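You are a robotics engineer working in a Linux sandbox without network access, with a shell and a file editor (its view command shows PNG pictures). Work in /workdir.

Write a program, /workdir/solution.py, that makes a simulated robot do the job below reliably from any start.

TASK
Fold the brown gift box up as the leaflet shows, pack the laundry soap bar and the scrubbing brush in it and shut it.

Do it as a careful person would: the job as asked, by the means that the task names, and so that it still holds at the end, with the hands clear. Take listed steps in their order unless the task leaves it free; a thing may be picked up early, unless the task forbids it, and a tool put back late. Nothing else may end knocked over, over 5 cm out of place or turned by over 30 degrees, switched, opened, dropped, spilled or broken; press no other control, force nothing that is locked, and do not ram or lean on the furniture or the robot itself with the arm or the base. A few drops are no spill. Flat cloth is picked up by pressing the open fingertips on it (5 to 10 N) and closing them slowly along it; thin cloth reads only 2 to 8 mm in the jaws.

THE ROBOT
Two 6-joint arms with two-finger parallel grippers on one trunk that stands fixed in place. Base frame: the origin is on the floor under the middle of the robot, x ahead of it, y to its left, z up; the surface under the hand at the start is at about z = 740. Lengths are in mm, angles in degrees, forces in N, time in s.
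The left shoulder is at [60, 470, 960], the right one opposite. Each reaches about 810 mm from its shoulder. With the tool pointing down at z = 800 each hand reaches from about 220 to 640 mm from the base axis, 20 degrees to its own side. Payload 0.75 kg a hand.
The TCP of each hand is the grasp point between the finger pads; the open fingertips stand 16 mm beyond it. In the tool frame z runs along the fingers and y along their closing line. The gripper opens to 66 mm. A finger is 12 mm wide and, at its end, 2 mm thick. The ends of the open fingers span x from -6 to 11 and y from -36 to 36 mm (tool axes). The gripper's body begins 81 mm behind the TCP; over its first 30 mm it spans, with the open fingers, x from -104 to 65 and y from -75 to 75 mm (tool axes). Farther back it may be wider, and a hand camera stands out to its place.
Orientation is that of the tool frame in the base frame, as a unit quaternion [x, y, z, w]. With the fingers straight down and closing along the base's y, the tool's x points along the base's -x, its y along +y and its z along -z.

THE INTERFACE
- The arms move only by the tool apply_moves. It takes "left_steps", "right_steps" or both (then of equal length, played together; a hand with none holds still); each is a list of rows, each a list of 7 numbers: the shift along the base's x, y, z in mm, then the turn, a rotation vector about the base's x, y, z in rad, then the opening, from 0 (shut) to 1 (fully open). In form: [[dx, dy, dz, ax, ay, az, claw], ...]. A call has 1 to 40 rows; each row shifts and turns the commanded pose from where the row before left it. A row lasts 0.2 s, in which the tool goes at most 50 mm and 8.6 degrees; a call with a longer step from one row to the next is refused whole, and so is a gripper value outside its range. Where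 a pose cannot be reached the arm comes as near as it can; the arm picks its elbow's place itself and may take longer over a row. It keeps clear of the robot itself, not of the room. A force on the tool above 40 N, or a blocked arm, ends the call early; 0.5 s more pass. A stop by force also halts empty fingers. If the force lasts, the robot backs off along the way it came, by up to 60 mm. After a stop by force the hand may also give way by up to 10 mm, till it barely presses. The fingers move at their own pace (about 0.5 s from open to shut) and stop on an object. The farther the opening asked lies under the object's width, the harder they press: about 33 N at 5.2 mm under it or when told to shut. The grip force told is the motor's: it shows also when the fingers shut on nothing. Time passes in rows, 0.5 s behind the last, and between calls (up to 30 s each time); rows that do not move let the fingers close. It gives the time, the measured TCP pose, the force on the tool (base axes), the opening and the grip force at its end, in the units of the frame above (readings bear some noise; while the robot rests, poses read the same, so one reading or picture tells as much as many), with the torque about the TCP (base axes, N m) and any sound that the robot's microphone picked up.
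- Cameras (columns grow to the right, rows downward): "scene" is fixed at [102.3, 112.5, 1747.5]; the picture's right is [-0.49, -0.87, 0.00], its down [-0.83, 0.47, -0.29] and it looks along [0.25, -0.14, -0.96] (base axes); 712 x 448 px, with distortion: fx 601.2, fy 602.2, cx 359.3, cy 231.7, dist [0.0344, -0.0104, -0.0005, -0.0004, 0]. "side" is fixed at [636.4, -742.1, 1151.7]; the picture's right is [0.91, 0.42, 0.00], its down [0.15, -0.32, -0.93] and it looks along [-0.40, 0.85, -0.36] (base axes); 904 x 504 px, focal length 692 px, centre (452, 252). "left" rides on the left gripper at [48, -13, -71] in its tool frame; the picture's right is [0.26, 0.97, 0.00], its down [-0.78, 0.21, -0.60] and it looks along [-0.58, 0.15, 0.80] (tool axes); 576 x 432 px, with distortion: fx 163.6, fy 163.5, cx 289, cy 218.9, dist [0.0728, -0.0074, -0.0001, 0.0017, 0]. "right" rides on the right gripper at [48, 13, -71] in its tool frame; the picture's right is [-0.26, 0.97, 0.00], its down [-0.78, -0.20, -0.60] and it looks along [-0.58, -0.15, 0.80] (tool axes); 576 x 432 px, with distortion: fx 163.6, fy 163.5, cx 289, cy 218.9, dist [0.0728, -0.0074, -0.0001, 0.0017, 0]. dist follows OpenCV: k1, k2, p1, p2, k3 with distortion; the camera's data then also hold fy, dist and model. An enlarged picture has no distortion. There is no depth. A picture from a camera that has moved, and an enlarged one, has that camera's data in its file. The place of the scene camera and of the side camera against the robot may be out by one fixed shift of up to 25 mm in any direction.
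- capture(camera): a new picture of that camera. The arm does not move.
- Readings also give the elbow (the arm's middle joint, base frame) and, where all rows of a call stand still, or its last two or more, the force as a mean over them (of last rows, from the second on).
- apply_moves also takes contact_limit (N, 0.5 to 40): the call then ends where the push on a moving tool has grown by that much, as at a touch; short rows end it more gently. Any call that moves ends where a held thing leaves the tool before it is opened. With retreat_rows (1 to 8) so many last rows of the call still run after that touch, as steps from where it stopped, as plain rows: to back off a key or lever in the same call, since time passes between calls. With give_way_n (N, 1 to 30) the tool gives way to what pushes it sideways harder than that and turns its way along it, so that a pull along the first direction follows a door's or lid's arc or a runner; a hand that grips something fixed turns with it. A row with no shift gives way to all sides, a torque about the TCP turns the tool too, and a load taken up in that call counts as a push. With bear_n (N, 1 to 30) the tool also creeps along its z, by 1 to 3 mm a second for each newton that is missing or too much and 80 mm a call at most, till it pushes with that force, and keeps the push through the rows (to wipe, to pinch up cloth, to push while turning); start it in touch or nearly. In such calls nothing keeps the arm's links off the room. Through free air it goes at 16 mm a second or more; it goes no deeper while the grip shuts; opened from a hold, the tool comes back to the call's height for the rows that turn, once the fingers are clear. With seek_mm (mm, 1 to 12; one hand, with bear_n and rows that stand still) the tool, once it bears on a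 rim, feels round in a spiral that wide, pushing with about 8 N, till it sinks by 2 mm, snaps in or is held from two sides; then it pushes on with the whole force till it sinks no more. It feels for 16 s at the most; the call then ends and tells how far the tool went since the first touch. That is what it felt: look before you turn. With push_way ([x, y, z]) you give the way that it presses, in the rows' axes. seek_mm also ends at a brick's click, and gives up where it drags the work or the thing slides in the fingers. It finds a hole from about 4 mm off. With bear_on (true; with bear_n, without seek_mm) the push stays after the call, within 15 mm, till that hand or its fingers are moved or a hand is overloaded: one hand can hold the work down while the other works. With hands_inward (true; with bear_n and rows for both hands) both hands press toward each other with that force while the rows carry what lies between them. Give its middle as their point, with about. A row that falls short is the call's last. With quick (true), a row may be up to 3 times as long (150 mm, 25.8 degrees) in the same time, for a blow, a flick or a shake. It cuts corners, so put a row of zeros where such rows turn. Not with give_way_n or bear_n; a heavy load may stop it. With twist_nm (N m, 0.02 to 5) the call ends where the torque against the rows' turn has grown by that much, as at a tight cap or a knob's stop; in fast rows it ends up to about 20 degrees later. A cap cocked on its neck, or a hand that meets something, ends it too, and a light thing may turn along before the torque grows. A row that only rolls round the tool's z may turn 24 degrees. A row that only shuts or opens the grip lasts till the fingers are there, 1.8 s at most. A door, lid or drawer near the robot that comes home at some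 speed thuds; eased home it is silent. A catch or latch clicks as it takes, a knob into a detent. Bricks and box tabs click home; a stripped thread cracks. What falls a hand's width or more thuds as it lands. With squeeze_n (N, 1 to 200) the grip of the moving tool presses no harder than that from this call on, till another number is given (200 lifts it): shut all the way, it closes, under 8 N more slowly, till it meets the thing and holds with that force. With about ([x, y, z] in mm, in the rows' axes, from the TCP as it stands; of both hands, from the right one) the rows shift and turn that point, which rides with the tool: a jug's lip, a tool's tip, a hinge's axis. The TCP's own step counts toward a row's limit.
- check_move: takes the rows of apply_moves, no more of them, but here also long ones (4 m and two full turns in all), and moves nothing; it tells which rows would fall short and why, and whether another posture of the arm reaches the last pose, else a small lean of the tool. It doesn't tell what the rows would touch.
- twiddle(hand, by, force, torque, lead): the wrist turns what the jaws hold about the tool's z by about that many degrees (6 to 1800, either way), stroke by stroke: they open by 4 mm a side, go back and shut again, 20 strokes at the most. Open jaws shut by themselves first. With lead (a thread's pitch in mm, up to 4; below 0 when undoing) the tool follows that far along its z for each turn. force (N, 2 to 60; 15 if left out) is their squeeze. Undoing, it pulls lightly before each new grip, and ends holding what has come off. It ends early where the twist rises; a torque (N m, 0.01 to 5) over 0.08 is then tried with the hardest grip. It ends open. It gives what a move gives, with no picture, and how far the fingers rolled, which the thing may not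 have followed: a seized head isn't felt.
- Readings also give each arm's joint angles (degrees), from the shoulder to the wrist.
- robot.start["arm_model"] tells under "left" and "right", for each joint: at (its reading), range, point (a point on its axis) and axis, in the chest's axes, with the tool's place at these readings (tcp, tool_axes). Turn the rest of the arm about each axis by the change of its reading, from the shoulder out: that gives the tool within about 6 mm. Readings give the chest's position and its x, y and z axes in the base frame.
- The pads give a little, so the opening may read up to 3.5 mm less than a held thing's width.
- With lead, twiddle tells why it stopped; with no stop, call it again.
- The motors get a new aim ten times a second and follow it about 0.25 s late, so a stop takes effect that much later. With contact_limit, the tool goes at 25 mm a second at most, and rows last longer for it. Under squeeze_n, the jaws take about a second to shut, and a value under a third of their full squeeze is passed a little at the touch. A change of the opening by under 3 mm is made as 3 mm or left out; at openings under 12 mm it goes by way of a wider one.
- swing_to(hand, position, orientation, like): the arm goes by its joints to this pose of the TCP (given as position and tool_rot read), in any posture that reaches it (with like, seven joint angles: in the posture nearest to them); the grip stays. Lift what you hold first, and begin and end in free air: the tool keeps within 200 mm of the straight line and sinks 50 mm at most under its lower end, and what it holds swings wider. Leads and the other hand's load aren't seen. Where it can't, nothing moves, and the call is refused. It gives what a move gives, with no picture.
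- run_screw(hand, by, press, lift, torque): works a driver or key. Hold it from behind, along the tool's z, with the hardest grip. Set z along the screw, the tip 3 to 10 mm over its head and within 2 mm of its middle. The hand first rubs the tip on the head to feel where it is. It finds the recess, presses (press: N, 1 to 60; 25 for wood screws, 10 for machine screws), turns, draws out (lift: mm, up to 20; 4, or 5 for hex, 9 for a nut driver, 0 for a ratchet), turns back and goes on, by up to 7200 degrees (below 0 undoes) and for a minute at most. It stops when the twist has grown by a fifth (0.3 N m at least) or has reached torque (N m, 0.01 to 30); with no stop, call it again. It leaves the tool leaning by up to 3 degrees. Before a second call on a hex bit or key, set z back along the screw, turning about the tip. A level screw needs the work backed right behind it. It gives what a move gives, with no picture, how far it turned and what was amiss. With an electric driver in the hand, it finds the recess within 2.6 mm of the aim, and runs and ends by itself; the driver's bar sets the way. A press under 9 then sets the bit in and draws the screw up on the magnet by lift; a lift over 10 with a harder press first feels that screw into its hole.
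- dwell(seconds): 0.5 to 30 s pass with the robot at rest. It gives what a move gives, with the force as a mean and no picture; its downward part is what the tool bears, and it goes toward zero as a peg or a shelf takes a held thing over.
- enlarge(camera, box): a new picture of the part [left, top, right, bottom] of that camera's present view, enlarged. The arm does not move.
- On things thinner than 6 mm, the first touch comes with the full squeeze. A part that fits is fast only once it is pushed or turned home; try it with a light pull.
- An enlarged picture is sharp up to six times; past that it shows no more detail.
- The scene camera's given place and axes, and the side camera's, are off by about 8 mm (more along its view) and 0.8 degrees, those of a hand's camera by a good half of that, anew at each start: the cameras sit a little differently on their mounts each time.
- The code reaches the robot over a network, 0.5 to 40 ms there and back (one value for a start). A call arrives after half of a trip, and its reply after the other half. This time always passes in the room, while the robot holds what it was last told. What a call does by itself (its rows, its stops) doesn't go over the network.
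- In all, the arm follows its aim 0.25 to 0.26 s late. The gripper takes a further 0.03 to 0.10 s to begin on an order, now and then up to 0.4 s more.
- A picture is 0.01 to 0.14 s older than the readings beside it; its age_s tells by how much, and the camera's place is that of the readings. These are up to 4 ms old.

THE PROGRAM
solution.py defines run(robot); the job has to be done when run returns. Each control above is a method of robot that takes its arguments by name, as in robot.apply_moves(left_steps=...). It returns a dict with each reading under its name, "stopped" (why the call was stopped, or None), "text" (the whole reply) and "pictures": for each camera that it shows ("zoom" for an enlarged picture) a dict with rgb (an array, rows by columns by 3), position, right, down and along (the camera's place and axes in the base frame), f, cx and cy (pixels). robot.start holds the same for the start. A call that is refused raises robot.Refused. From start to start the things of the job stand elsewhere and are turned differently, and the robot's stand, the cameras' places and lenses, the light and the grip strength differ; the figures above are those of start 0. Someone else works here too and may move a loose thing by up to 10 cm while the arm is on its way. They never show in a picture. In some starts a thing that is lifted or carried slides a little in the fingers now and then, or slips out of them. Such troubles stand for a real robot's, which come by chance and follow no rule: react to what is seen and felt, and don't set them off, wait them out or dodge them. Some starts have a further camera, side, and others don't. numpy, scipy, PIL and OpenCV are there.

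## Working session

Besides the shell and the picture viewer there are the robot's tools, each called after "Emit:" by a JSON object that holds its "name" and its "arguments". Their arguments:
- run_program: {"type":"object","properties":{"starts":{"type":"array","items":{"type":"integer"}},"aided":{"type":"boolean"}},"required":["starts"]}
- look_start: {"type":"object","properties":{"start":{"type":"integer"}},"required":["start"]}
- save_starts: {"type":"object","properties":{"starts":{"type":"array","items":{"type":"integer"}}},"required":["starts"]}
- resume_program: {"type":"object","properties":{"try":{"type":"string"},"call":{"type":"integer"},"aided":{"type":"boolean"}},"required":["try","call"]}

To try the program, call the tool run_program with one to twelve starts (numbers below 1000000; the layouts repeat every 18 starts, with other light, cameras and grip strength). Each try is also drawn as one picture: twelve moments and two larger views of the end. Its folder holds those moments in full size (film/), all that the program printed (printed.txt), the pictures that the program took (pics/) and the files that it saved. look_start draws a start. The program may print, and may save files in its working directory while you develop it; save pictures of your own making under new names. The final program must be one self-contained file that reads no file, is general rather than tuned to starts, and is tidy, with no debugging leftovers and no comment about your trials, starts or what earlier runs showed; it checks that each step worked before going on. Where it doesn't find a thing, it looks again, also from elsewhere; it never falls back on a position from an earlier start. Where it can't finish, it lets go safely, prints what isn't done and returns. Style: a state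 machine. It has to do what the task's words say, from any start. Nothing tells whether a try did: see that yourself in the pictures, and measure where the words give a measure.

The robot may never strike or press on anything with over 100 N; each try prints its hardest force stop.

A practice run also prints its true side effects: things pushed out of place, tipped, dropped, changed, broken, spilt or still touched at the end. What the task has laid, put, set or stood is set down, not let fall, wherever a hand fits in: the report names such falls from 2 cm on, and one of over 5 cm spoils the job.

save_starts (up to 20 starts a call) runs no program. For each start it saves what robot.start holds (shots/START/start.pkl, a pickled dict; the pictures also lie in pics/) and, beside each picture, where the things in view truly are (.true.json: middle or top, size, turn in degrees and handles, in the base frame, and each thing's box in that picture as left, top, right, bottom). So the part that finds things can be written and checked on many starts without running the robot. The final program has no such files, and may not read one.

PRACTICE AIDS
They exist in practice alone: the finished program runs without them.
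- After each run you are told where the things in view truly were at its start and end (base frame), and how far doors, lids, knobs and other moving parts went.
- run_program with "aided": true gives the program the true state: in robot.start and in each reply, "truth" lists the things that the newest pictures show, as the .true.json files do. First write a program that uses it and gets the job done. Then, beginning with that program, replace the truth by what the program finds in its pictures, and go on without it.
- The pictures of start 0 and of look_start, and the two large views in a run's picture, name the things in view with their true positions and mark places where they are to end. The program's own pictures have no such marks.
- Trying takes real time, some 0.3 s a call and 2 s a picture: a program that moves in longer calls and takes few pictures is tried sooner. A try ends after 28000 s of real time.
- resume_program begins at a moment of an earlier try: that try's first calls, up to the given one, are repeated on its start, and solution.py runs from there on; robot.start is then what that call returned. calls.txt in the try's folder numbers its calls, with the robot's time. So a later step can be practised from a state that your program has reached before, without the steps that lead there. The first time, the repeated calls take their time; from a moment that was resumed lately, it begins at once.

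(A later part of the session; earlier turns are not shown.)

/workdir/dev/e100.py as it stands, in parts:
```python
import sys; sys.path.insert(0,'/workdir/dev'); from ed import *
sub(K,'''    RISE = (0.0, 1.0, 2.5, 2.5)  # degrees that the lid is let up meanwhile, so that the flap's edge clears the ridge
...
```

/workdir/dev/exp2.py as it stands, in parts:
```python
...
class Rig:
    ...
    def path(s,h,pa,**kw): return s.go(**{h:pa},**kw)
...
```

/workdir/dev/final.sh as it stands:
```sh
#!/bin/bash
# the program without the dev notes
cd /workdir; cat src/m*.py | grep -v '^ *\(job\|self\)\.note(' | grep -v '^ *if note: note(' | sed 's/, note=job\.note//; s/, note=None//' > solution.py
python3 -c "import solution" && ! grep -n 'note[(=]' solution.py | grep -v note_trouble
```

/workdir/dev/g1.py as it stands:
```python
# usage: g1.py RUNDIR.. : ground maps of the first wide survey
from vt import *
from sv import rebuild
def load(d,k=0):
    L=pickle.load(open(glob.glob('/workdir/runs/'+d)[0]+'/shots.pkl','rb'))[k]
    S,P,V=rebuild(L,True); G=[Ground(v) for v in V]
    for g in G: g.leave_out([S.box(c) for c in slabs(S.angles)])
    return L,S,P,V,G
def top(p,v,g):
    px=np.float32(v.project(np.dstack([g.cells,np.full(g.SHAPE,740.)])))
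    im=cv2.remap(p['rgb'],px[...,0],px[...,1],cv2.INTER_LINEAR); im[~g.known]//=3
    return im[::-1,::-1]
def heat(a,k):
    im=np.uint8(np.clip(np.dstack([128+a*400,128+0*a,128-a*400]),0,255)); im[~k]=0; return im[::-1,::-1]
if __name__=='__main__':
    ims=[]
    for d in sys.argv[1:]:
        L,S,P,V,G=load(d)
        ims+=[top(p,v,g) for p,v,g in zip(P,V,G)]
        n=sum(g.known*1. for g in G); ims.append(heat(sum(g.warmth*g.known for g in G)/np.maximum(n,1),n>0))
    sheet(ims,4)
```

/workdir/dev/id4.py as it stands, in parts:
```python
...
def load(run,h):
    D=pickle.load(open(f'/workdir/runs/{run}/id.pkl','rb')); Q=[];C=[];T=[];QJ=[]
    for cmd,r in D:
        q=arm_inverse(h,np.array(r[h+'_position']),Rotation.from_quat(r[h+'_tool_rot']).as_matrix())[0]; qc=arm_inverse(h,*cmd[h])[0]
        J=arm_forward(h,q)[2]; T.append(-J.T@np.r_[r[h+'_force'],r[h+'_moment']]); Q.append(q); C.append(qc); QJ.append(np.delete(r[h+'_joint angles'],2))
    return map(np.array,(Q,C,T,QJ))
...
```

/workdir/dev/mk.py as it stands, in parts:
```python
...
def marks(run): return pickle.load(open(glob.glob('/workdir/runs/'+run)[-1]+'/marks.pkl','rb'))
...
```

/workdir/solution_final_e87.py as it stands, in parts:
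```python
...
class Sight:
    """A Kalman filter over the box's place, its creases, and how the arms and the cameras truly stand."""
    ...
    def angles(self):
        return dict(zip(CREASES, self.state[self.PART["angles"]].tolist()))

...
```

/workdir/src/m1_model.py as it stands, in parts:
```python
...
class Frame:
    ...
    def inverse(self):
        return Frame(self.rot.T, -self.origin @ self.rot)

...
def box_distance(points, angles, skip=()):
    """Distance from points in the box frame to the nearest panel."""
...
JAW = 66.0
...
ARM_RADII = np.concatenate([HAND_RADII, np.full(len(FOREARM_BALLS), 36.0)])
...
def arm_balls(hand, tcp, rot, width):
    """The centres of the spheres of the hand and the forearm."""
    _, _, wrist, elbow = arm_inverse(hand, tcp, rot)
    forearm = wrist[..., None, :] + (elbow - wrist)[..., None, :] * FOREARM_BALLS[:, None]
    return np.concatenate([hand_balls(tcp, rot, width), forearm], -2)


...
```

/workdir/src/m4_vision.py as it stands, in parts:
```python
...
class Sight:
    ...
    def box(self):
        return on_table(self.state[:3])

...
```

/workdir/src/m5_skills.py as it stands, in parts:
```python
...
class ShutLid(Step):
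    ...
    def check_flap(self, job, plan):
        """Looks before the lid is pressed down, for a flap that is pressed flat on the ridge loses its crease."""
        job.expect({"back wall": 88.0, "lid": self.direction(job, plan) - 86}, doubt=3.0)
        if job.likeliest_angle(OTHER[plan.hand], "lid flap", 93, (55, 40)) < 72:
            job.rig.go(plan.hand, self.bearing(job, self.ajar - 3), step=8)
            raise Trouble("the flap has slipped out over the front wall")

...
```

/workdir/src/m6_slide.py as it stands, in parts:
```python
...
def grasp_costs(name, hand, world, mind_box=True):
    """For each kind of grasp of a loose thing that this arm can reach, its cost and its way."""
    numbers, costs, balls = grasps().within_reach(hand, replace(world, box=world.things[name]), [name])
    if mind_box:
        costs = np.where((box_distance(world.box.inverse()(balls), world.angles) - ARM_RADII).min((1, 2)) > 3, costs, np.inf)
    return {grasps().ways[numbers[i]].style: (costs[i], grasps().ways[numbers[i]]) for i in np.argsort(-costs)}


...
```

```bash
cd /workdir && cat src/m7_job.py src/m8_states.py
```

```text
# ---------------------------------------------------------------- what is still to be folded

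def across_from(side):
    return grid(-PANELS[side].out[0] * np.array([20, 45, 70]), (-100, -50, 0, 50, 100))


def ears_of(side):
    return [ear for ear in EARS if PANELS[ear].parent == side]


def short_of(angles, name, goal, kind):
    """Whether a crease needs a step of this kind. The goal is eased once the step has been repeated."""
    return angles[name] < goal - 2.5 * max(0, angles.get((kind, name), 0) - 1)


def side_steps(angles):
    steps = []
    for name in SIDES:
        if angles[name] < 5:
            steps.append(Nick(name, angles, (-40, 0, 40)))
        elif short_of(angles, name, 86, Fold) and max(angles[ear] for ear in ears_of(name)) < 30:
            steps.append(Fold(name, angles, (-50, 0, 50), across_from(name)))
    return steps


def ear_steps(angles):
    steps = []
    for side in SIDES:
        ears = [TuckEar(ear, angles) for ear in ears_of(side) if angles[ear] < TuckEar.LEAST]
        steps += ears or [StandSide(side, angles, across_from(side))] * short_of(angles, side, 83, StandSide)
    return steps


def front_steps(angles):
    if angles["tabs"]:
        return [] if angles.get("seated") else [SeatTabs(angles)]
    if angles["front wall"] > 30:
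        leaning = [side for side in SIDES if short_of(angles, side, 83, StandSide)]
        return [StandSide(side, angles, across_from(side)) for side in leaning] or [RollOver(angles)]
    if edge_of("inner wall", angles)[2] > 6:
        return [RaiseFront(angles)]
    return [Nick("inner wall", angles, (-15, 0, 15))]


def lid_edge_steps(angles):
    steps, angles = [], {**angles, "back wall": 0.0, "lid": 0.0}
    for name in (*WINGS, "lid flap"):
        out = PANELS[name].out
        offsets = np.array([210.0, 222.0, 235.0]) * out[0] if name in WINGS else (-40, 0, 40)
        if angles[name] < 5:
            steps.append(Nick(name, angles, offsets))
        elif name in WINGS and short_of(angles, name, 88, Fold):
            spots = grid(-out[0] * np.array([0, 25, 50, 72]), (185, 215, 245))
            steps.append(Fold(name, angles, offsets, spots, top=175.0, press=22.0))
        elif short_of(angles, name, 42, Fold):
            steps.append(Fold(name, angles, offsets, grid((-60, -30, 0, 30, 60), (192, 207, 222)), top=104.0, press=0.0))
    return steps


def back_steps(angles):
    slope = angles["back wall"] + angles["lid"]
    return [RaiseBack(angles)] if short_of({**angles, "back wall": slope}, "back wall", 17, RaiseBack) else []


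def pack_steps(angles):
    return [Pack(name, angles) for name in SIZES if not angles[name]]


def lid_steps(angles):
    if angles["back wall"] + angles["lid"] > 170:
        return []
    return [RaiseBack(angles, [wing]) for wing in WINGS if angles.get(f"{wing} splayed")] or back_steps(angles) or [ShutLid(angles)]


STAGES = [side_steps, ear_steps, front_steps, lid_edge_steps, back_steps, pack_steps, lid_steps]


def steps_ahead(stage, angles):
    """The steps that will be needed in this stage and the next ones, each with its weight in choosing a place."""
    ahead, stages = [], STAGES[STAGES.index(stage):]
    for weight, wanted in zip((1.0, 0.3, 0.3) if stage is back_steps else (1.0, 0.3), stages):
        while steps := wanted(angles):
            ahead += [(step, weight) for step in steps]
            for step in steps:
                angles = {**angles, **step.result}
    return ahead


def lookout(hand, target, distance):
    """A pose in which the hand's camera has a point on the table well in view, from the side of its own shoulder.

    The hand leans as much as it can without the wrist coming straight.
    """
    heading = (target - SHOULDER[hand]) * (1, 1, 0)
    most = np.degrees(np.arcsin(np.clip((np.linalg.norm(heading) - 215) / (distance + WRIST_TO_TCP), 0.1, 0.72)))
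    for lean in np.arange(most, 0, -1.5):
        ahead = unit(heading) * sind(lean) - Z * cosd(lean)
        tcp = target - ahead * distance
        tcp -= unit(heading) * max(0, np.linalg.norm((tcp - ahead * WRIST_TO_TCP - SHOULDER[hand])[:2]) - 500)
        pose = Pose(tcp, tool_axes(ahead, np.cross(Z, heading)), 0.0)
        if posture(hand, pose)[4] > 21:
            break
    return pose


def alike(one, other, shift, degrees):
    """Whether two places of a loose thing differ by less than this. Its ends are not told apart."""
    return np.linalg.norm(one.origin - other.origin) < shift and abs(one.rot[:, 0] @ other.rot[:, 0]) > cosd(degrees)


class Job:
    def __init__(self, robot):
        self.rig, self.sight = Rig(robot), Sight()
        self.world = self.scene = self.load = None
        self.doubtful, self.failed_looks, self.seemed_gone = [], 0, {}
        self.done = {"tabs": 0, **dict.fromkeys(SIZES, 0)}

    def view(self, source, picture=None, hidden=()):
        """A picture with the robot left out of it, and so are what it carries and the loose things named."""
        rig = self.rig
        view = View(source, picture or rig.picture(source), rig.reading(source) if source in HANDS else None)
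        view.camera = self.sight.camera(view)
        balls = [arm_balls(hand, *vars(rig.pose(hand)).values()) for hand in HANDS]
        things = {name: self.world.things[name] for name in hidden}
        if self.load:
            things[self.load.name] = self.load.frame(rig)
        blocks = [(frame, block(name).min(0) - 6, block(name).max(0) + 6) for name, frame in things.items()]
        view.mask(np.vstack(balls), np.tile(ARM_RADII, 2), [(Frame(np.eye(3), np.zeros(3)), *map(np.array, PLATFORM)), *blocks])
        return view

    def close_up(self):
        """An enlarged view of the box from the scene camera."""
        size = np.array(self.scene.maps.shape[1::-1])
        pixels = self.scene.project(self.world.box(np.vstack(slabs(self.world.angles))))
        half = max(np.ptp(pixels, axis=0) / size * 0.5 + 0.07)
        if half > 0.42:
            return self.view("scene")
        middle = np.clip((pixels.min(0) + pixels.max(0)) / 2, half * size, (1 - half) * size)
        return self.view("scene", self.rig.enlarged("scene", [*(middle - half * size), *(middle + half * size)]))

    def adopt(self):
        """Takes over what the sight has made of the last views."""
        self.done["tabs"] = int("click" in self.rig.heard)
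        for name in ROLL if self.done["tabs"] else ():
            self.sight.assume_angle(name, 90.0, 0.5)
        self.world = replace(self.world, box=self.sight.box, angles={**self.sight.angles, **self.done})
        for hand in HANDS:
            self.rig.recalibrate(self.sight.calibration(hand))

    def grounds(self, views):
        """The views laid onto the table, less the box and, where they are known, the leaflet and the floor."""
        world = self.world
        grounds = [Ground(view, [frame(block(name)) for name, frame in world.things.items()]) for view in views]
        for ground in grounds:
            ground.leave_out([world.box(corners) for corners in slabs(world.angles)])
            if world.edge:
                ground.leave_out([world.leaflet(LEAFLET)], 16)
                ground.known &= (ground.cells - world.edge.origin[:2]) @ world.edge.rot[:2, 0] > 0
        return grounds

    def see_room(self, views):
        """Finds the table's edge and the leaflet."""
        world, near = self.world, self.world.box.flat()
        world.edge = None
        grounds = self.grounds(views)
        world.edge, world.ends = find_table(grounds)
        world.leaflet = find_leaflet(grounds, world.edge, near)[1]

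    def unpacked(self):
        return [name for name in SIZES if not self.done[name]]

    def missing(self):
        return [name for name in self.unpacked() if name not in self.world.things]

    def see_things(self, views, names):
        """Looks for these loose things."""
        grounds, things = self.grounds(views) if names else [], self.world.things
        for ground in grounds:
            steep = np.linalg.norm(ground.cells - ground.eye[:2], axis=-1) < 1.8 * (ground.eye[2] - TABLE_Z)
            ground.known &= steep & (ground.cells[..., 0] > PLATFORM[1][0] + 15)
        for name in sorted(self.unpacked(), key=lambda name: name in names):
            fit, frame = find_thing(name, grounds, self.world.box.flat(), 700) if name in names else (0, None)
            if fit > 0.36:
                things[name] = frame
            for ground in grounds if name in things else ():
                ground.leave_out([things[name](block(name))], 4)

    def first_look(self):
        views = [self.view(source, self.rig.robot.start["pictures"][source]) for source in ("scene", *HANDS)]
        for view in views[1:]:
            self.sight.see_fingers(view)
        self.sight.search_box(views, np.array([400.0, 0.0, 0.0]), 450, 180)
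        self.sight.refine(views, rounds=9)
        self.scene, self.world = views[0], World(self.sight.box, None, None, {}, self.sight.angles)
        self.adopt()
        self.see_room(views)
        self.see_things(views, SIZES)

    def look_round(self, target, distance):
        """Draws both hands back to where their cameras see a point. After a failure they look from elsewhere."""
        aside = 70 * turn(Z, 130 * self.failed_looks)[:, 0] * bool(self.failed_looks)
        travel(self.rig, self.world, {hand: lookout(hand, target + aside, distance + 50 * (self.failed_looks % 2)) for hand in HANDS})
        return [*map(self.view, HANDS)]

    def survey(self, wide=False):
        """Looks at the box with the hands' cameras and the scene camera, and returns the views."""
        world, wide = self.world, wide or self.failed_looks > 0
        doubtful = [name for name in self.doubtful if not (name in ROLL and self.done["tabs"])]
        corners = [corners for name, corners in zip(PANELS, slabs(world.angles)) if name in doubtful or not doubtful]
        views = self.look_round(world.box(np.vstack(corners).mean(0) * (0.7, 0.7, 0)), 420 if wide else 300)
        views.insert(0, self.view("scene") if wide else self.close_up())
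        self.failed_looks += 1
        self.sight.track(views, doubtful)
        self.doubtful, self.failed_looks = [], 0
        self.adopt()
        self.see_things(views, self.missing())
        return views

    def look_for_missing(self):
        """Looks over one part of the table after another until no loose thing is missing."""
        for target in ((420, -280), (420, 280), (600, -100), (300, 0)):
            if self.missing():
                self.see_things([*self.look_round(np.array([*target, TABLE_Z]), 400), self.view("scene")], self.missing())

    def glance(self, hand, slid=1.0):
        """Makes sure from close by that the box is where it was, and learns how the hand stands to it."""
        sight, views = self.sight, [self.view(hand, hidden=self.world.things)]
        sight.loosen(slid)
        if not any(sight.try_refine(views, doubt=doubt) for doubt in (2.5, 6.5)):
            if not sight.try_refine([self.close_up(), self.view(OTHER[hand])], least=0.5):
                raise Trouble("the box is not where it was")
            any(sight.try_refine(views, doubt=doubt, least=least) for doubt, least in ((14, 0.5), (2.5, 0.2)))
        self.adopt()
        return self.world.box

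    def likeliest_angle(self, hand, name, expected, others):
        """The angle of a crease as a hand's camera and the scene camera show it, with the benefit of the doubt for what is expected."""
        views, fits = [self.close_up(), self.view(hand)], []
        for angle in (expected, *others):
            sight = copy.deepcopy(self.sight)
            sight.loosen(9.0)
            sight.assume_angle(name, angle, 5.0)
            sight.refine(views)
            fits.append((sight.merit(views, sight.angles, None) + 5 * (angle == expected), sight.angles[name]))
        self.note("fits " + " ".join(f"{merit:.0f}@{angle:.0f}" for merit, angle in fits))
        return max(fits)[1]

    def expect(self, angles, doubt=6.0):
        for name, angle in angles.items():
            if name in CREASES:
                self.sight.assume_angle(name, angle, doubt)
            else:
                self.done[name] = angle
        self.adopt()

    def expect_box(self, place, doubt):
        self.sight.assume(Sight.PART["box"], place, (doubt / 2, doubt / 2, doubt / 5))

    def shift_box(self, by):
        self.sight.state[:2] += by[:2]
        self.adopt()

    def doubt_crease(self, name):
        """Has the next survey measure a crease anew."""
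        self.sight.assume_angle(name, self.world.angles[name], 6.0)
        self.doubtful.append(name)

    def spot(self, name, hand):
        """Looks at a loose thing from above it, and makes sure that it is still where it was."""
        things, grounds = self.world.things, self.grounds([self.view(hand)])
        before = things.pop(name)
        grounds[0].leave_out([frame(block(other)) for other, frame in things.items()], 4)
        fit, frame = find_thing(name, grounds, before.flat(), 130)
        if fit < 0.3:
            raise Trouble(f"the {name} is no longer there")
        things[name] = frame if frame.rot[:, 0] @ before.rot[:, 0] > 0 else frame @ Frame(turn(Z, 180), np.zeros(3))
        if not alike(frame, before, 20, 15):
            raise Trouble(f"the {name} has been moved")

    def make_sure_of(self, name, hand):
        """A last look before the fingers come down round a loose thing, unless such a look has been wrong about this place."""
        frame = self.world.things[name]
        if name in self.seemed_gone and alike(frame, self.seemed_gone[name], 9, 7):
            return
        ground, = self.grounds([self.view(hand)])
        cells = ground.known & (ground.cover([frame(block(name) * (0.75, 0.75, 1))], ground.SHAPE, ground.CORNER) > 0)
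        self.note(f"sure {likeness_of(name, ground)[cells].sum() / (cells.sum() + 1):.2f} of {cells.sum()}")
        if likeness_of(name, ground)[cells].sum() < LEAST_LIKENESS[name] * cells.sum():
            self.seemed_gone[name] = self.world.things.pop(name)
            raise Trouble(f"the {name} has been moved")

    def parked(self, hand):
        return Pose(*arm_forward(hand, PARKED[hand])[:2], 0.0)

    def carry_out(self, step, plan):
        goals = step.approach(plan, self.world)
        travel(self.rig, self.world, {OTHER[plan.hand]: self.parked(OTHER[plan.hand]), **goals})
        self.rig.settle(*goals, within=3, tries=1)
        step.look(self, plan)
        self.doubtful = [name for name in step.result if name in CREASES]
        self.world.failed += tuple(goals.items())
        step.perform(self, plan)
        self.expect({**step.result, (type(step), step.name): self.done.get((type(step), step.name), 0) + 1})
        self.survey()
        if step.worked(self.world.angles):
            self.world.failed = ()

    def withdraw(self):
        """Takes the load off the hands, and draws them back and up from whatever they touch. One that pins the box goes last."""
        rig = self.rig
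        if self.load and self.load.is_held(rig):
            self.load.put_back(self)
        self.load = None
        for hand in sorted(HANDS, key=lambda hand: -rig.effort(hand)[2]):
            here = rig.pose(hand)
            if here.tcp[2] < TABLE_Z + 170:
                loose = here.opened(min(JAW, here.width + 14))
                back = loose.shifted(Z * 12 - here.rot[:, 2] * 30)
                rig.go(hand, loose, squeeze_n=200)
                rig.go(hand, drawn_in(hand, back), drawn_in(hand, back.shifted(Z * 70)), step=15)

    def move_box(self, goal):
        for _ in range(3):
            if move := plan_move(self.world, goal):
                self.carry_out(*move)
            off = self.world.box.flat() - goal
            if not move or np.hypot(*off[:2]) < 14 and abs(wrap(off[2])) < 5:
                return

    def clear_away(self, within):
        """Takes away one of the loose things that lie this near to the work. False if there is none that can be."""
        near = [name for name, frame in self.world.things.items() if from_work(frame.origin) < within]
        for name in sorted(near, key=lambda name: not within_grasp(name, self.world)):
            if not within_grasp(name, self.world) and (move := plan_fetch(name, self.world)):
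                self.carry_out(*move)
            if move := plan_park(name, self.world):
                self.carry_out(*move)
                return True
        return False

    def make_way(self, stage, steps):
        """Moves the box to where one of the steps can be done, or else a loose thing that is in the way."""
        later = steps_ahead(stage, self.world.angles)
        place = choose_place(self.world, steps, later, EASY)
        if place is None and stage is not pack_steps and self.clear_away(360):
            return
        if place is None and (place := choose_place(self.world, steps, later, self.world.bearable - 0.2)) is None:
            self.world.failed, self.world.bearable = (), min(self.world.bearable + 0.7, 1.8 * BEARABLE)
            raise Trouble("no place on the table suits the next step")
        self.move_box(place)

    def advance(self, stage):
        """Does one step of a stage, or something that makes one possible. True once the stage is complete."""
        steps = stage(self.world.angles)
        plans = [(plan, step) for step in steps if (plan := best_plan(step, self.world)) and plan.cost < self.world.bearable]
        loose = [step.name for step in steps if isinstance(step, Pack)]
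        if plans:
            plan, step = min(plans, key=lambda pair: pair[0].cost)
            self.carry_out(step, plan)
        elif loose and self.missing():
            raise Trouble(f"the {self.missing()[0]} is not to be seen")
        elif loose and not any(within_grasp(name, self.world) for name in loose):
            if not (move := plan_fetch(loose[0], self.world)):
                del self.world.things[loose[0]]
                raise Trouble(f"the {loose[0]} is out of reach")
            self.carry_out(*move)
        elif steps:
            self.make_way(stage, steps)
        else:
            self.world.bearable = BEARABLE
        return not steps


# ---------------------------------------------------------------- the state machine

class State(enum.Enum):
    LOOK = "find the box, the soap bar and the brush"
    CLEAR = "make room for the work"
    SIDES = "raise the sides"
    EARS = "turn the ears in"
    FRONT = "roll the front wall over the ears and lock its tabs"
    LID_EDGES = "fold the lid's wings and flap"
    BACK = "raise the back wall"
    PACK = "pack the soap bar and the brush"
    SHUT = "shut the lid"
    CHECK = "see that the lid stays shut"
    DONE = "end"
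    RECOVER = "draw the hands back and look again"
    GIVE_UP = "let go and tell what is not done"


AGENDA = list(State)[:list(State).index(State.DONE) + 1]
STAGE_OF = dict(zip(AGENDA[2:], STAGES))


class Machine:
    """Goes through the agenda. Each turn does one step and looks at its outcome; a trouble leads by way of RECOVER."""
    MOST_TURNS = 30
    MOST_TROUBLES = 10

    def __init__(self, job):
        self.job, self.state, self.task = job, State.LOOK, State.LOOK
        self.turns, self.troubles = collections.Counter(), collections.Counter()
        self.last_trouble = None

    def onward(self):
        return AGENDA[AGENDA.index(self.state) + 1]

    def look(self):
        if not self.job.world:
            self.job.first_look()
        views = self.job.survey(wide=True)
        self.job.see_room(views)
        self.job.see_things(views, SIZES)
        self.job.look_for_missing()
        return self.onward()

    def clear(self):
        return self.state if self.troubles[self.state] < 4 and self.job.clear_away(250) else self.onward()

    def work(self):
        return self.onward() if self.job.advance(STAGE_OF[self.state]) else self.state

    def check(self):
        self.job.rig.wait(5)
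        self.job.survey()
        return State.SHUT if lid_steps(self.job.world.angles) else self.onward()

    def recover(self):
        self.job.withdraw()
        self.job.survey()
        self.job.look_for_missing()
        return self.task

    def turn(self):
        """Handles the present state, and returns the next."""
        handlers = {State.LOOK: self.look, State.CLEAR: self.clear, State.CHECK: self.check, State.RECOVER: self.recover}
        if self.state is not State.RECOVER:
            self.task = self.state
        self.turns[self.task] += 1
        if self.turns[self.task] > self.MOST_TURNS or self.troubles[self.task] > self.MOST_TROUBLES:
            return State.GIVE_UP
        try:
            return handlers.get(self.state, self.work)()
        except (Trouble, ValueError, LookupError) as trouble:
            self.note_trouble(trouble)
            return State.RECOVER if self.job.world else State.LOOK

    def note_trouble(self, trouble):
        self.troubles[self.task] += 1
        self.last_trouble = trouble

    def give_up(self):
        try:
            self.job.withdraw()
        except Trouble as trouble:
            print(f"The hands could not be drawn back: {trouble}")
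        left = "; ".join(state.value for state in AGENDA[AGENDA.index(self.task):-1])
        print(f"Not done: {left}. Last trouble: {self.last_trouble or 'the steps had no effect'}")

    def run(self):
        while self.state not in (State.DONE, State.GIVE_UP):
            self.state = self.turn()
        if self.state is State.GIVE_UP:
            self.give_up()
        else:
            print("The box is folded, packed and shut.")


def run(robot):
    Machine(Job(robot)).run()
```

```bash
cd /workdir && cat > dev/packs.py <<'E'
import sys,glob,re,numpy as np
n=0
for run in sys.argv[1:]:
    for f in sorted(glob.glob(f'/workdir/runs/{run}_start*/printed.txt')):
        L=open(f).read().split('\n'); last=None
        for i,l in enumerate(L):
            m=re.search(r't=\d+ #(\d+) \((-?\d+),(-?\d+),(-?\d+)',l)
            if l.startswith('== Pack'):
                name=l.split(' cost')[0][8:]; a=last; g=''
                for j in range(i+1,min(i+12,len(L))):
                    if 'glance' in L[j]: g=L[j].strip()
                    if L[j].startswith('   done'):
                        m2=re.search(r't=\d+ #(\d+) \((-?\d+),(-?\d+),(-?\d+)',L[j])
                        if not m2 or a is None: break
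                        b=np.array(list(map(float,m2.groups()[1:]))); n+=1
                        it=re.search(r'p bar=([-\d,]+)' if 'soap' in name else r'brush=([-\d,]+)',L[j]).group(1); v=np.array(list(map(float,it.split(','))))
                        c,s=np.cos(np.radians(b[2])),np.sin(np.radians(b[2])); d=v[:2]-b[:2]; loc=(c*d[0]+s*d[1],-s*d[0]+c*d[1])
                        sh=np.hypot(*(b-a)[:2]); tgt=33 if 'soap' in name else -33
                        if g and (sh>3 or abs(loc[0]-tgt)>8 or abs(loc[1]-5)>9 or v[2]>759 or v[4]>2): print(f.split('/')[-2],name,f'shift {sh:.0f} loc {loc[0]:.0f},{loc[1]:.0f} z {v[2]:.0f} tilt {v[4]:.0f}',g[:40])
                        break
            if m: last=np.array(list(map(float,m.groups()[1:])))
print(n,'packs')
E
python3 dev/packs.py 075 077 081 083 086 088 100; sed -n '/def loosen/,/^class Ground/p' src/m4_vision.py | head -190
```

```text
077_start70 brush right shift 0 loc -30,15 z 758 tilt 0 glance err 6,-0,-0 lfe+5 rfe-4
077_start85 brush left shift 4 loc -27,3 z 758 tilt 0 glance err 1,-2,-0 iw+4 rfe-5
081_start78 brush right shift 0 loc -35,15 z 758 tilt 0 glance err 7,4,1 wt+4 iw-4 l+5 lfe-5
081_start83 brush right shift 0 loc -43,15 z 758 tilt 0 glance err -0,2,1 lfe-5
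083_start103 soap bar right shift 1 loc 37,15 z 757 tilt 0 glance err 1,3,1 lfe-5 rfe-5
083_start106 soap bar right shift 0 loc 33,18 z 757 tilt 0 glance err -3,-0,0 lfe+5 rfe-5
083_start117 brush right shift 0 loc -34,9 z 765 tilt 85 glance err 8,2,-0 lfe+8 rfe-5
086_start140 brush left shift 2 loc -28,-6 z 758 tilt 0 glance err 1,-6,1 rfe-5
086_start153 brush right shift 0 loc -36,11 z 765 tilt 90 glance err 14,2,1 lfe-5 rfe-5
088_start150 brush right shift 0 loc -32,14 z 758 tilt 0 glance err 9,-1,0 wt-5 iw+5 bw-4 l+5 lfe
088_start152 soap bar right shift 0 loc 34,16 z 757 tilt 0 glance err 2,-3,0 lfe+5
088_start156 brush right shift 1 loc -33,18 z 758 tilt 0 glance err 4,-3,-0 l+4 lfe+5 rfe-7
088_start156 soap bar right shift 0 loc 32,14 z 757 tilt 0 glance err 2,-2,0 lfe+5 rfe-5
088_start171 soap bar right shift 0 loc 24,2 z 757 tilt 0 glance err 4,6,-1 wt-4 iw+5 l+4 rfe-5
088_start171 brush right shift 6 loc -42,2 z 758 tilt 0 glance err 3,6,-0 rfe-6
100_start153 brush right shift 2 loc -37,16 z 758 tilt 0 glance err 11,3,0 lfe-5 rfe-5
100_start172 soap bar right shift 0 loc 32,20 z 757 tilt 0 glance err -1,-1,-0 lfe+5 rfe-5
100_start176 brush left shift 1 loc -26,-8 z 758 tilt 0 glance err 4,-0,0 lfe+5 rfe+5
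100_start177 soap bar right shift 0 loc 35,17 z 757 tilt 0 glance err -3,-9,0 rfe-5
100_start181 brush right shift 24 loc -33,32 z 784 tilt 37 glance err 23,-19,-2 bw+11 l+4 rfe-6
158 packs
    def loosen(self, slid):
        self.cov[:3, :3] += np.diag([slid, slid, slid / 2.5]) ** 2

    def assume_angle(self, name, angle, spread):
        self.assume(3 + CREASES.index(name), angle, spread)

    def camera(self, view, change=0.0):
        values = self.state[self.PART[view.source]] + change
        if view.source not in HANDS:
            return nudged(view.given, values)
        calibration = Calibration(view.source, values)
        return calibration.camera(calibration.true_pose(view.reading))

    def camera_twists(self, view):
        steps = np.eye(len(self.state[self.PART[view.source]])) * 0.05
        return np.array([twist(self.camera(view), self.camera(view, step)) for step in steps]).T / 0.05

    def box_twists(self, rots, origins):
        """How a unit of each of the box's coordinates, and a degree of each crease, move what they carry."""
        points, axes = (np.array(part)[..., None] for part in zip(*map(crease_axis, CREASES)))
        points = np.vstack([self.box.origin, (rots[1:] @ points)[..., 0] + origins[1:]])
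        axes = np.radians(np.vstack([Z, (rots[1:] @ axes)[..., 0]]))
        return np.vstack([np.eye(6)[:2], np.hstack([np.cross(points, axes), axes])]).T

    def refine(self, views, among=None, rounds=7):
        """Takes in what the views show of the contours of the panels, looking ever closer round where they should be."""
        start, prior = self.state.copy(), self.cov + np.diag(self.DRIFT ** 2)
        firmness, cov = np.linalg.inv(prior), 0.0
        twists = [self.camera_twists(view) for view in views]
        for width in 0.55 ** np.arange(rounds):
            posed_panels, found = OUTLINE.posed(self.box, self.angles), []
            box_twists = self.box_twists(*posed_panels)
            for view, camera_twists in zip(views, twists):
                view.camera = self.camera(view)
                contours = OUTLINE.contours(view, *posed_panels, among)
                wrenches = np.hstack([contours.across, np.cross(contours.middle, contours.across)])
                rows = np.zeros((len(wrenches), len(start)))
                rows[:, :17] = wrenches @ box_twists
                rows[:, 3:17] *= OUTLINE.carries[contours.panel]
                rows[:, self.PART[view.source]] = -wrenches @ camera_twists
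                doubt = np.sqrt((rows @ (prior * width ** 2 + cov) * rows).sum(1))
                offsets, sure = contours.offsets(view, doubt * contours.scale + 1.2)
                noise = (0.6 / contours.scale) ** 2 + np.where(contours.bare, 0.6, 1.5) ** 2 + (doubt / 4) ** 2
                found.append((rows, offsets, sure, noise))
            rows, offsets, sure, noise = map(np.concatenate, zip(*found))
            weights = sure / noise
            for _ in range(5):
                cov = np.linalg.inv(firmness + rows.T @ (rows * weights[:, None]))
                change = cov @ (rows.T @ (weights * offsets) - firmness @ (self.state - start))
                weights = sure / (noise + (offsets - rows @ change) ** 2)
            self.state = self.state + change
        self.cov = cov
        for view in views:
            view.camera = self.camera(view)

    def support(self, views, angles, among=None, slack=1.0):
        """For each panel, how much speaks for its contours on balance, and how much of them is in view."""
        posed_panels, sums = OUTLINE.posed(self.box, angles), np.zeros((2, len(PANELS)))
        for view in views:
            contours = OUTLINE.contours(view, *posed_panels, among)
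            sums += [np.bincount(contours.panel, part, len(PANELS)) for part in contours.support(view, slack)]
        return sums

    def see_fingers(self, view):
        """Finds how a hand's camera sits on its mount from the dark outlines of the open fingers."""
        corners = np.array([(FINGER_OUTLINE + Y * view.reading.width / 2) * (1, finger, 1) for finger in (1, -1)])
        points = corners[:, :-1, None] + np.diff(corners, axis=1)[:, :, None] * np.linspace(0.2, 0.8, 6)[:, None]
        values, firmness = np.zeros(6), np.diag(Calibration.SPREAD[Calibration.MOUNT] ** -2)

        def pixels(mount):
            view.camera = Calibration(view.source, np.append(np.zeros(12), mount)).mount
            return view.project(points)

        for reach in (22, 9, 7, 5, 5):
            at = pixels(values)
            out = unit(at[:, :, -1] - at[:, :, 0])[:, :, None, ::-1] * (1, -1)
            out = out * np.sign(((at - at[:, ::2].mean((1, 2))[:, None, None]) * out).sum(-1).mean(-1))[..., None, None]
            steps = np.arange(-reach, reach, 0.5)
            light = view.sample(at[..., None, :] + steps[:, None] * out[..., None, :])[..., 1]
            rise = light[..., 4:] - light[..., :-4]
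            near = abs(steps - steps[rise.argmax(-1) + 2][..., None] - 0.5) < 3
            slope = np.maximum(np.gradient(np.exp(light), axis=-1), 0) * near + 1e-9
            offsets, sure = (slope @ steps / slope.sum(-1)).ravel(), rise.max(-1) > 0.5
            sure[:, 1] &= reach < 8
            rows = np.array([((pixels(values + step) - at) * out).sum(-1).ravel() for step in np.eye(6) * 0.1]).T / 0.1
            change = np.zeros(6)
            for misfit in (20, reach / 3, reach / 6, reach / 6):
                weights = 2 * sure.ravel() / (1 + ((offsets - rows @ change) / misfit) ** 2)
                cov = np.linalg.inv(firmness + rows.T @ (rows * weights[:, None]))
                change = cov @ (rows.T @ (weights * offsets) - firmness @ values)
            values = values + change
        mount = slice(self.PART[view.source].stop - 6, self.PART[view.source].stop)
        self.assume(mount, values, 0)
        self.cov[mount, mount] = 1.5 * cov
        view.camera = self.camera(view)

    def search_box(self, views, near, reach, turn_by):
        """Looks for the box all over a part of the table."""
        grounds = [Ground(view) for view in views]
        likenesses = [ground.rising(ground.warmth, 0.2, 0.45) for ground in grounds]
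        yaws = near[2] + np.arange(-turn_by, turn_by + 1, 5)
        self.assume(self.PART["box"], best_place(grounds, likenesses, slabs(self.angles), near, reach, yaws, 14)[1], (8, 8, 2.5))

    def agreement(self, views, among=None):
        """From -1 to 1, how well the views show the box as it is taken to be."""
        support, weight = self.support(views, self.angles, among).sum(1)
        return support / (weight + 4)

    def try_refine(self, views, among=None, doubt=0.0, least=0.35):
        """Refines, but goes back to what was known before if the views do not agree with the outcome.

        What has been learnt of an arm holds less well in a new posture; `doubt` says by how many mm.
        """
        before = self.state.copy(), self.cov.copy()
        for hand in {view.source for view in views} & set(HANDS):
            index = self.PART[hand].start + np.arange(3, 9)
            self.cov[index, index] += (doubt * np.array([0.13, 0.13, 0.13, 1, 1, 1])) ** 2
        self.refine(views, among)
        if self.agreement(views, among) > least:
            return True
        self.state, self.cov = before
        for view in views:
            view.camera = self.camera(view)
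        return False

    def merit(self, views, angles, among):
        """How well the views show the box with these angles, by the contours of some panels and by its silhouette."""
        solids = [*map(self.box, slabs(angles))]
        return self.support(views, angles, among, 1.5)[0].sum() + sum(view.filling(solids) for view in views) / 300

    def scan(self, views, among, names, choices, margin):
        """Takes that one of these settings of some creases which the views show best, by a margin over the present one."""
        angles = self.angles
        choices = np.vstack([[angles[name] for name in names], choices])
        scores = np.array([self.merit(views, {**angles, **dict(zip(names, choice))}, among) for choice in choices])
        best = np.argmax(scores - margin * np.minimum(abs(choices - choices[0]).sum(1) / 15, 1))
        if best:
            for name, angle in zip(names, choices[best]):
                self.assume_angle(name, angle, 3.0)

    def track(self, views, doubtful):
        """Finds the box in new views, and the angles of the creases named and of any others that do not fit."""
        def carried(creases):
            return OUTLINE.carries[:, np.isin(CREASES, list(creases))].any(1)

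        place = self.state[:3].copy()
        self.loosen(5.0)
        for reach, turn_by in ((40, 15), (170, 45), (500, 180), (None, None)):
            if self.try_refine(views, ~carried(doubtful), doubt=1.5):
                break
            if reach is None:
                self.assume(self.PART["box"], place, (5, 5, 2.5))
                raise Trouble("the box is not to be seen")
            self.search_box(views, place, reach, turn_by)
        for name in CREASES:
            names, choices = CHAINS.get(name, ([name], np.arange(-48 if name in EARS else 0, 121, 3)[:, None]))
            among = carried(names) & ~carried(other for other in doubtful if name in lineage(other)[1:])
            support, weight = self.support(views, self.angles, among, 1.5).sum(1)
            if names and (set(names) & set(doubtful) or support < 0.2 * weight - 1):
                self.scan(views, among, names, choices, 1.5 if name in doubtful else 5.0)
        if not self.try_refine(views):
            raise Trouble("the box does not look as it should")
```

```bash
cd /workdir && cat > dev/gaps.py <<'E'
import sys,glob,re,pickle,numpy as np
src=''.join(open(f).read() for f in sorted(glob.glob('/workdir/src/m*.py'))); exec(src)
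out=[]
for run in sys.argv[1:]:
    for f in sorted(glob.glob(f'/workdir/runs/{run}_start*/printed.txt')):
        d=f.rsplit('/',1)[0]
        try: marks=pickle.load(open(d+'/marks.pkl','rb')); log=pickle.load(open(d+'/log.pkl','rb'))
        except Exception as e: continue
        L=open(f).read().split('\n')
        for i,l in enumerate(L):
            if l.startswith('== Pack'):
                hand='left' if ' left cost' in l else 'right'
                g=[x for x in L[i+1:i+5] if 'gripped' in x]
                if not g: continue
                c=int(re.search(r'#(\d+)',g[0]).group(1)); k=max(m for m in marks if m<c)
                s=Sight(); s.state,s.cov=marks[k]['sight']
                gaps=[]
                for cc in range(k+1,c+2):
                    tcp,rot=log[cc][0][hand]
                    b=arm_balls(hand,tcp,rot,JAW); dd=box_distance(s.box.inverse()(b),s.angles)-ARM_RADII
                    gaps.append((dd.min(),int(dd.argmin())))
                out.append((min(gaps),d.split('/')[-1],l[8:34],g[0].split(')')[-1][:40]))
for o in sorted(out)[:22]: print(f'{o[0][0]:.0f} ball {o[0][1]}',*o[1:])
print(len(out), ARM_RADII)
E
python3 dev/gaps.py 083 086 088 100; grep -n 'ARM_RADII\|def arm_balls' src/m1_model.py src/m3_plan.py; sed -n '/^def arm_balls/,/^def /p' src/m1_model.py | head -30
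```

```text
-7 ball 21 088_start171 brush right cost 2.9 z -2,  bw=18 l=-1.8 brush=599,-261,757,117,4
-6 ball 19 100_start181 brush right cost 2.9 z -2,  bw=12 l=-2.2 lf=60
1 ball 25 083_start117 brush right cost 2.1 z -1,   brush=609,-205,763,128,94
4 ball 21 100_start153 brush right cost 2.7 z -2,   brush=612,-253,756,120,2
6 ball 21 086_start153 brush right cost 2.4 z -2,   brush=590,-266,763,117,96
12 ball 16 100_start175 brush left cost 1.5 z -1,-   brush=578,117,756,115,0
13 ball 15 100_start173 soap bar right cost 0.2 z   
21 ball 10 083_start103 brush left cost 1.1 z -0,-   brush=571,114,756,113,0
23 ball 21 100_start176 brush left cost 2.2 z -1,-   brush=661,190,756,5,0
24 ball 4 088_start150 soap bar right cost 0.0 z   
27 ball 21 086_start140 brush left cost 2.1 z -1,-   brush=658,207,756,7,0
37 ball 15 083_start101 soap bar right cost 0.0 z   
43 ball 19 100_start173 brush right cost 0.4 z -1,   brush=551,-360,756,12,0
46 ball 21 088_start158 brush left cost 1.3 z -1,-   brush=642,206,756,6,0
47 ball 19 083_start101 brush right cost 1.0 z -2,   brush=543,-365,756,10,1
47 ball 21 088_start144 soap bar right cost 0.4 z   
54 ball 19 088_start171 soap bar right cost 2.4 z   
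56 ball 16 100_start177 brush right cost 0.6 z -1,   brush=336,-226,756,8,0
63 ball 9 088_start144 brush right cost 0.0 z 0,0   brush=427,-248,755,-18,0
72 ball 25 083_start92 soap bar right cost 2.6 z   
75 ball 19 083_start117 soap bar right cost 1.7 z   
77 ball 21 088_start147 brush right cost 0.2 z 0,2   brush=470,-242,756,-35,0
77 [ 9. 11. 11. 14. 14. 18.  9. 11. 11. 14. 14. 18. 18. 18. 18. 18. 18. 18.
 18. 18. 24. 19. 34. 18. 26. 26. 36. 38. 36. 36. 36. 36. 36. 36.]
src/m1_model.py:245:ARM_RADII = np.concatenate([HAND_RADII, np.full(len(FOREARM_BALLS), 36.0)])
src/m1_model.py:257:def arm_balls(hand, tcp, rot, width):
src/m1_model.py:269:    gaps = np.sqrt(np.maximum(square, 0)) - np.resize(ARM_RADII, len(a)).astype(np.float32)
src/m1_model.py:270:    return (gaps.min(-1) - ARM_RADII).min(-1)
src/m3_plan.py:81:        room = (world.distance(balls, touched) - ARM_RADII).min((1, 2))
src/m3_plan.py:191:        room = (world.room(balls) - ARM_RADII).min(1)
def arm_balls(hand, tcp, rot, width):
    """The centres of the spheres of the hand and the forearm."""
    _, _, wrist, elbow = arm_inverse(hand, tcp, rot)
    forearm = wrist[..., None, :] + (elbow - wrist)[..., None, :] * FOREARM_BALLS[:, None]
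    return np.concatenate([hand_balls(tcp, rot, width), forearm], -2)


def arm_gap(one, others):
```

```bash
cd /workdir && cat > dev/e101.py <<'E'
import sys; sys.path.insert(0,'/workdir/dev'); from ed import *
sub(S,'''        costs = np.where((box_distance(world.box.inverse()(balls), world.angles) - ARM_RADII).min((1, 2)) > 3, costs, np.inf)
''','''        gaps = (box_distance(world.box.inverse()(balls), world.angles) - ARM_RADII).min((1, 2))
        costs = np.where(gaps > 3, costs + np.maximum(0, 16 - gaps) / 10 * (world.angles["back wall"] > 10), np.inf)
''')
sub(K,'"lid flap", 93, (55, 40)) < 72','"lid flap", 93, (55, 40)) < 62')
E
python3 dev/e101.py; grep -n '^TRIFLING\|^EASY\|^BEARABLE\|TRIFLING,' src/m3_plan.py | head; sed -n '/^class RaiseBack/,/^class ShutLid/p' src/m5_skills.py | grep -n 'result'; cd dev && (timeout 560 python3 dry3.py 1 13 2 > /tmp/d1.txt 2>&1 & timeout 560 python3 dry3.py 9 14 17 > /tmp/d2.txt 2>&1; wait); tail -n 12 /tmp/d1.txt /tmp/d2.txt | cut -c1-420
```

```text
12:TRIFLING, EASY, BEARABLE = 1.2, 3.0, 4.0  # costs of plans
154:    return max(TRIFLING, plan.cost) if plan and plan.cost < world.bearable else 2 * BEARABLE
10:        self.result = {"back wall": max(27.0, self.start), "lid": angles["lid"], **{f"{wing} splayed": 0 for wing in wings}}
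==> /tmp/d1.txt <==
corner 632,-363 (np.int64(-708), np.int64(-364))
The box is folded, packed and shut.
1 215s Park-so(624,-288,18)0 Fetch-br(540,-108,123)1 Park-br(576,-224,25)2 Nrs0 Frs1 [C 400,105,41 0] Nls0 Fls2 Tlfe2 Trbe3 [C 435,90,126 0] Trfe2 Srs1 Tlbe3 Sls1 Niw2 [C 390,60,180 0] Rfw0 Riw2 St0 Nllw2 [C 615,-60,63 3] Fllw1 Nrlw1 Nlf1 Frlw2 Flf3 [C 410,24,-32 4] [C 322,60,-72 0] Rbw2 Psb1 Pb2 [C 367,90,-9 1] Sl1
corner 622,-368 (np.int64(-700), np.int64(-332))
The box is folded, packed and shut.
13 160s Park-so(624,-288,18)0 Nls0 Fls2 [C 435,90,-162 1] Nrs0 Frs3 Trbe2 Tlfe3 [C 367,60,153 1] Tlbe2 Sls1 Trfe3 [C 413,60,-153 1] Srs1 Niw0 Rfw1 Riw2 St1 Nlf1 [C 507,-66,94 2] [C 547,-120,45 0] Nrlw1 Frlw0 Flf1 [C 525,-60,36 0] Nllw1 Fllw3 [C 367,60,-9 1] Rbw2 Psb1 Pb1 Sl1

==> /tmp/d2.txt <==
corner 690,-430 (np.int64(-792), np.int64(-208))
The box is folded, packed and shut.
9 206s Park-so(688,-304,15)2 Nrs0 Frs1 Nls1 Fls2 [C 435,30,18 0] Tlfe2 Trbe2 [C 435,30,144 1] Trfe2 Srs0 Tlbe2 Sls1 Niw1 Rfw1 [C 390,90,-162 0] Riw3 St0 Nlf1 Flf3 [C 570,60,135 1] Nllw1 Fllw0 Nrlw1 Frlw2 [C 390,30,-144 1] Rbw2 Psb2 Fetch-br(608,-249,123)3 Pb4 Sl2
corner 619,-371 (np.int64(-700), np.int64(-252))
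The box is folded, packed and shut.
14 274s Fetch-so(566,-65,78)3 Park-so(624,-288,18)2 Fetch-br(520,-17,36)1 Park-br(656,-192,25)2 Nrs0 Frs1 [C 435,60,54 0] Nls0 Fls1 Trbe3 Tlfe3 [C 435,30,144 0] Trfe2 Srs0 Tlbe2 Sls1 Niw1 Rfw1 [C 390,60,180 0] Riw2 St0 Nllw2 [C 637,150,108 1] Nlf0 Fllw1 Nrlw1 Frlw1 Flf2 [C 367,30,-153 2] Rbw2 Psb1 [C 390,60,171 0] Pb2 Sl1
```

```bash
cd /workdir/dev && (timeout 560 python3 dry3.py 2 11 > /tmp/d1.txt 2>&1 & timeout 560 python3 dry3.py 17 15 > /tmp/d2.txt 2>&1; wait); tail -n 12 /tmp/d1.txt /tmp/d2.txt | cut -c1-420
```

```text
==> /tmp/d1.txt <==
corner 631,-371 (np.int64(-708), np.int64(16))
The box is folded, packed and shut.
2 299s Park-br(640,-288,17)0 Fetch-so(544,-76,165)3 Park-so(656,-192,-5)2 Nls0 Nrs0 [D 420,10,59 0] Frs0 Fls1 Trbe2 Tlfe2 Tlbe4 Sls0 [C 480,60,162 0] Trfe2 Srs1 Niw1 Rfw1 [C 390,90,-162 0] Riw3 St0 Nlf1 Flf3 [C 570,60,135 1] Nllw1 Fllw0 Nrlw1 Frlw2 [C 390,0,-162 1] Rbw2 Pb1 Psb4 Sl1
The box is folded, packed and shut.
11 209s Nls0 Fls2 [C 370,55,145 2] [C 390,30,126 0] Nrs0 Frs1 Trfe2 Tlbe2 [C 358,93,164 1] [C 345,120,180 0] Tlfe2 Sls1 [C 390,120,-162 0] Trbe3 [C 435,90,144 0] Srs1 Niw0 Rfw1 Park-so(384,-384,15)0 Park-br(544,-368,12)0 [C 390,30,171 0] Riw3 St0 Nlf0 Nllw1 Fllw3 Flf4 [C 525,150,171 0] Nrlw2 Frlw3 [C 345,0,-153 0] Rbw1 Psb0 Pb0 Sl1

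==> /tmp/d2.txt <==
corner 617,-362 (np.int64(-692), np.int64(-80))
The box is folded, packed and shut.
17 397s Park-so(624,-288,18)0 Park-br(656,-192,-5)2 Nls0 Nrs0 Frs2 Fls3 [C 435,30,18 0] Tlfe2 Trbe2 [C 435,30,-36 0] Tlbe2 Sls0 Trfe2 Srs1 [C 435,0,18 0] Niw1 Rfw0 [C 367,30,-18 1] Riw3 St0 Nlf0 Nllw1 Nrlw3 [C 548,-90,36 1] Frlw1 Flf1 Fllw2 [C 412,30,-18 0] Rbw2 Psb1 Pb2 Sl1
```

```bash
cd /workdir && dev/final.sh; echo rc $?; cp solution.py solution_final_e101.py; rm -rf src_bak_101; cp -r src src_bak_101; wc solution.py; grep -n -i 'truth\|pickle\|open(\|debug\|TODO\|layout\|trial\|practice\|print(' solution.py | cut -c1-170; python3 -m pyflakes solution.py 2>&1 | head; sed -n 1,22p solution.py
```

```text
rc 0
  2899  17062 143426 solution.py
452:        """In free air: takes the readings as the truth about the aims, and moves again where they are off."""
2885:            print(f"The hands could not be drawn back: {trouble}")
2887:        print(f"Not done: {left}. Last trouble: {self.last_trouble or 'the steps had no effect'}")
2895:            print("The box is folded, packed and shut.")
python3.13: No module named pyflakes
"""Folds the gift box, packs the soap bar and the brush into it and shuts it.

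Lengths are in mm, forces in N, angles in degrees unless a name says otherwise.
Box frame: origin on the table under the middle of the base, y toward the lid, z up.
"""
import collections
import copy
import enum
import functools
import heapq
import itertools
from dataclasses import dataclass, replace

import cv2
import numpy as np
from scipy.spatial.transform import Rotation

HANDS = ("left", "right")
OTHER = {"left": "right", "right": "left"}
X, Y, Z = np.eye(3)
TABLE_Z = 740.0
```

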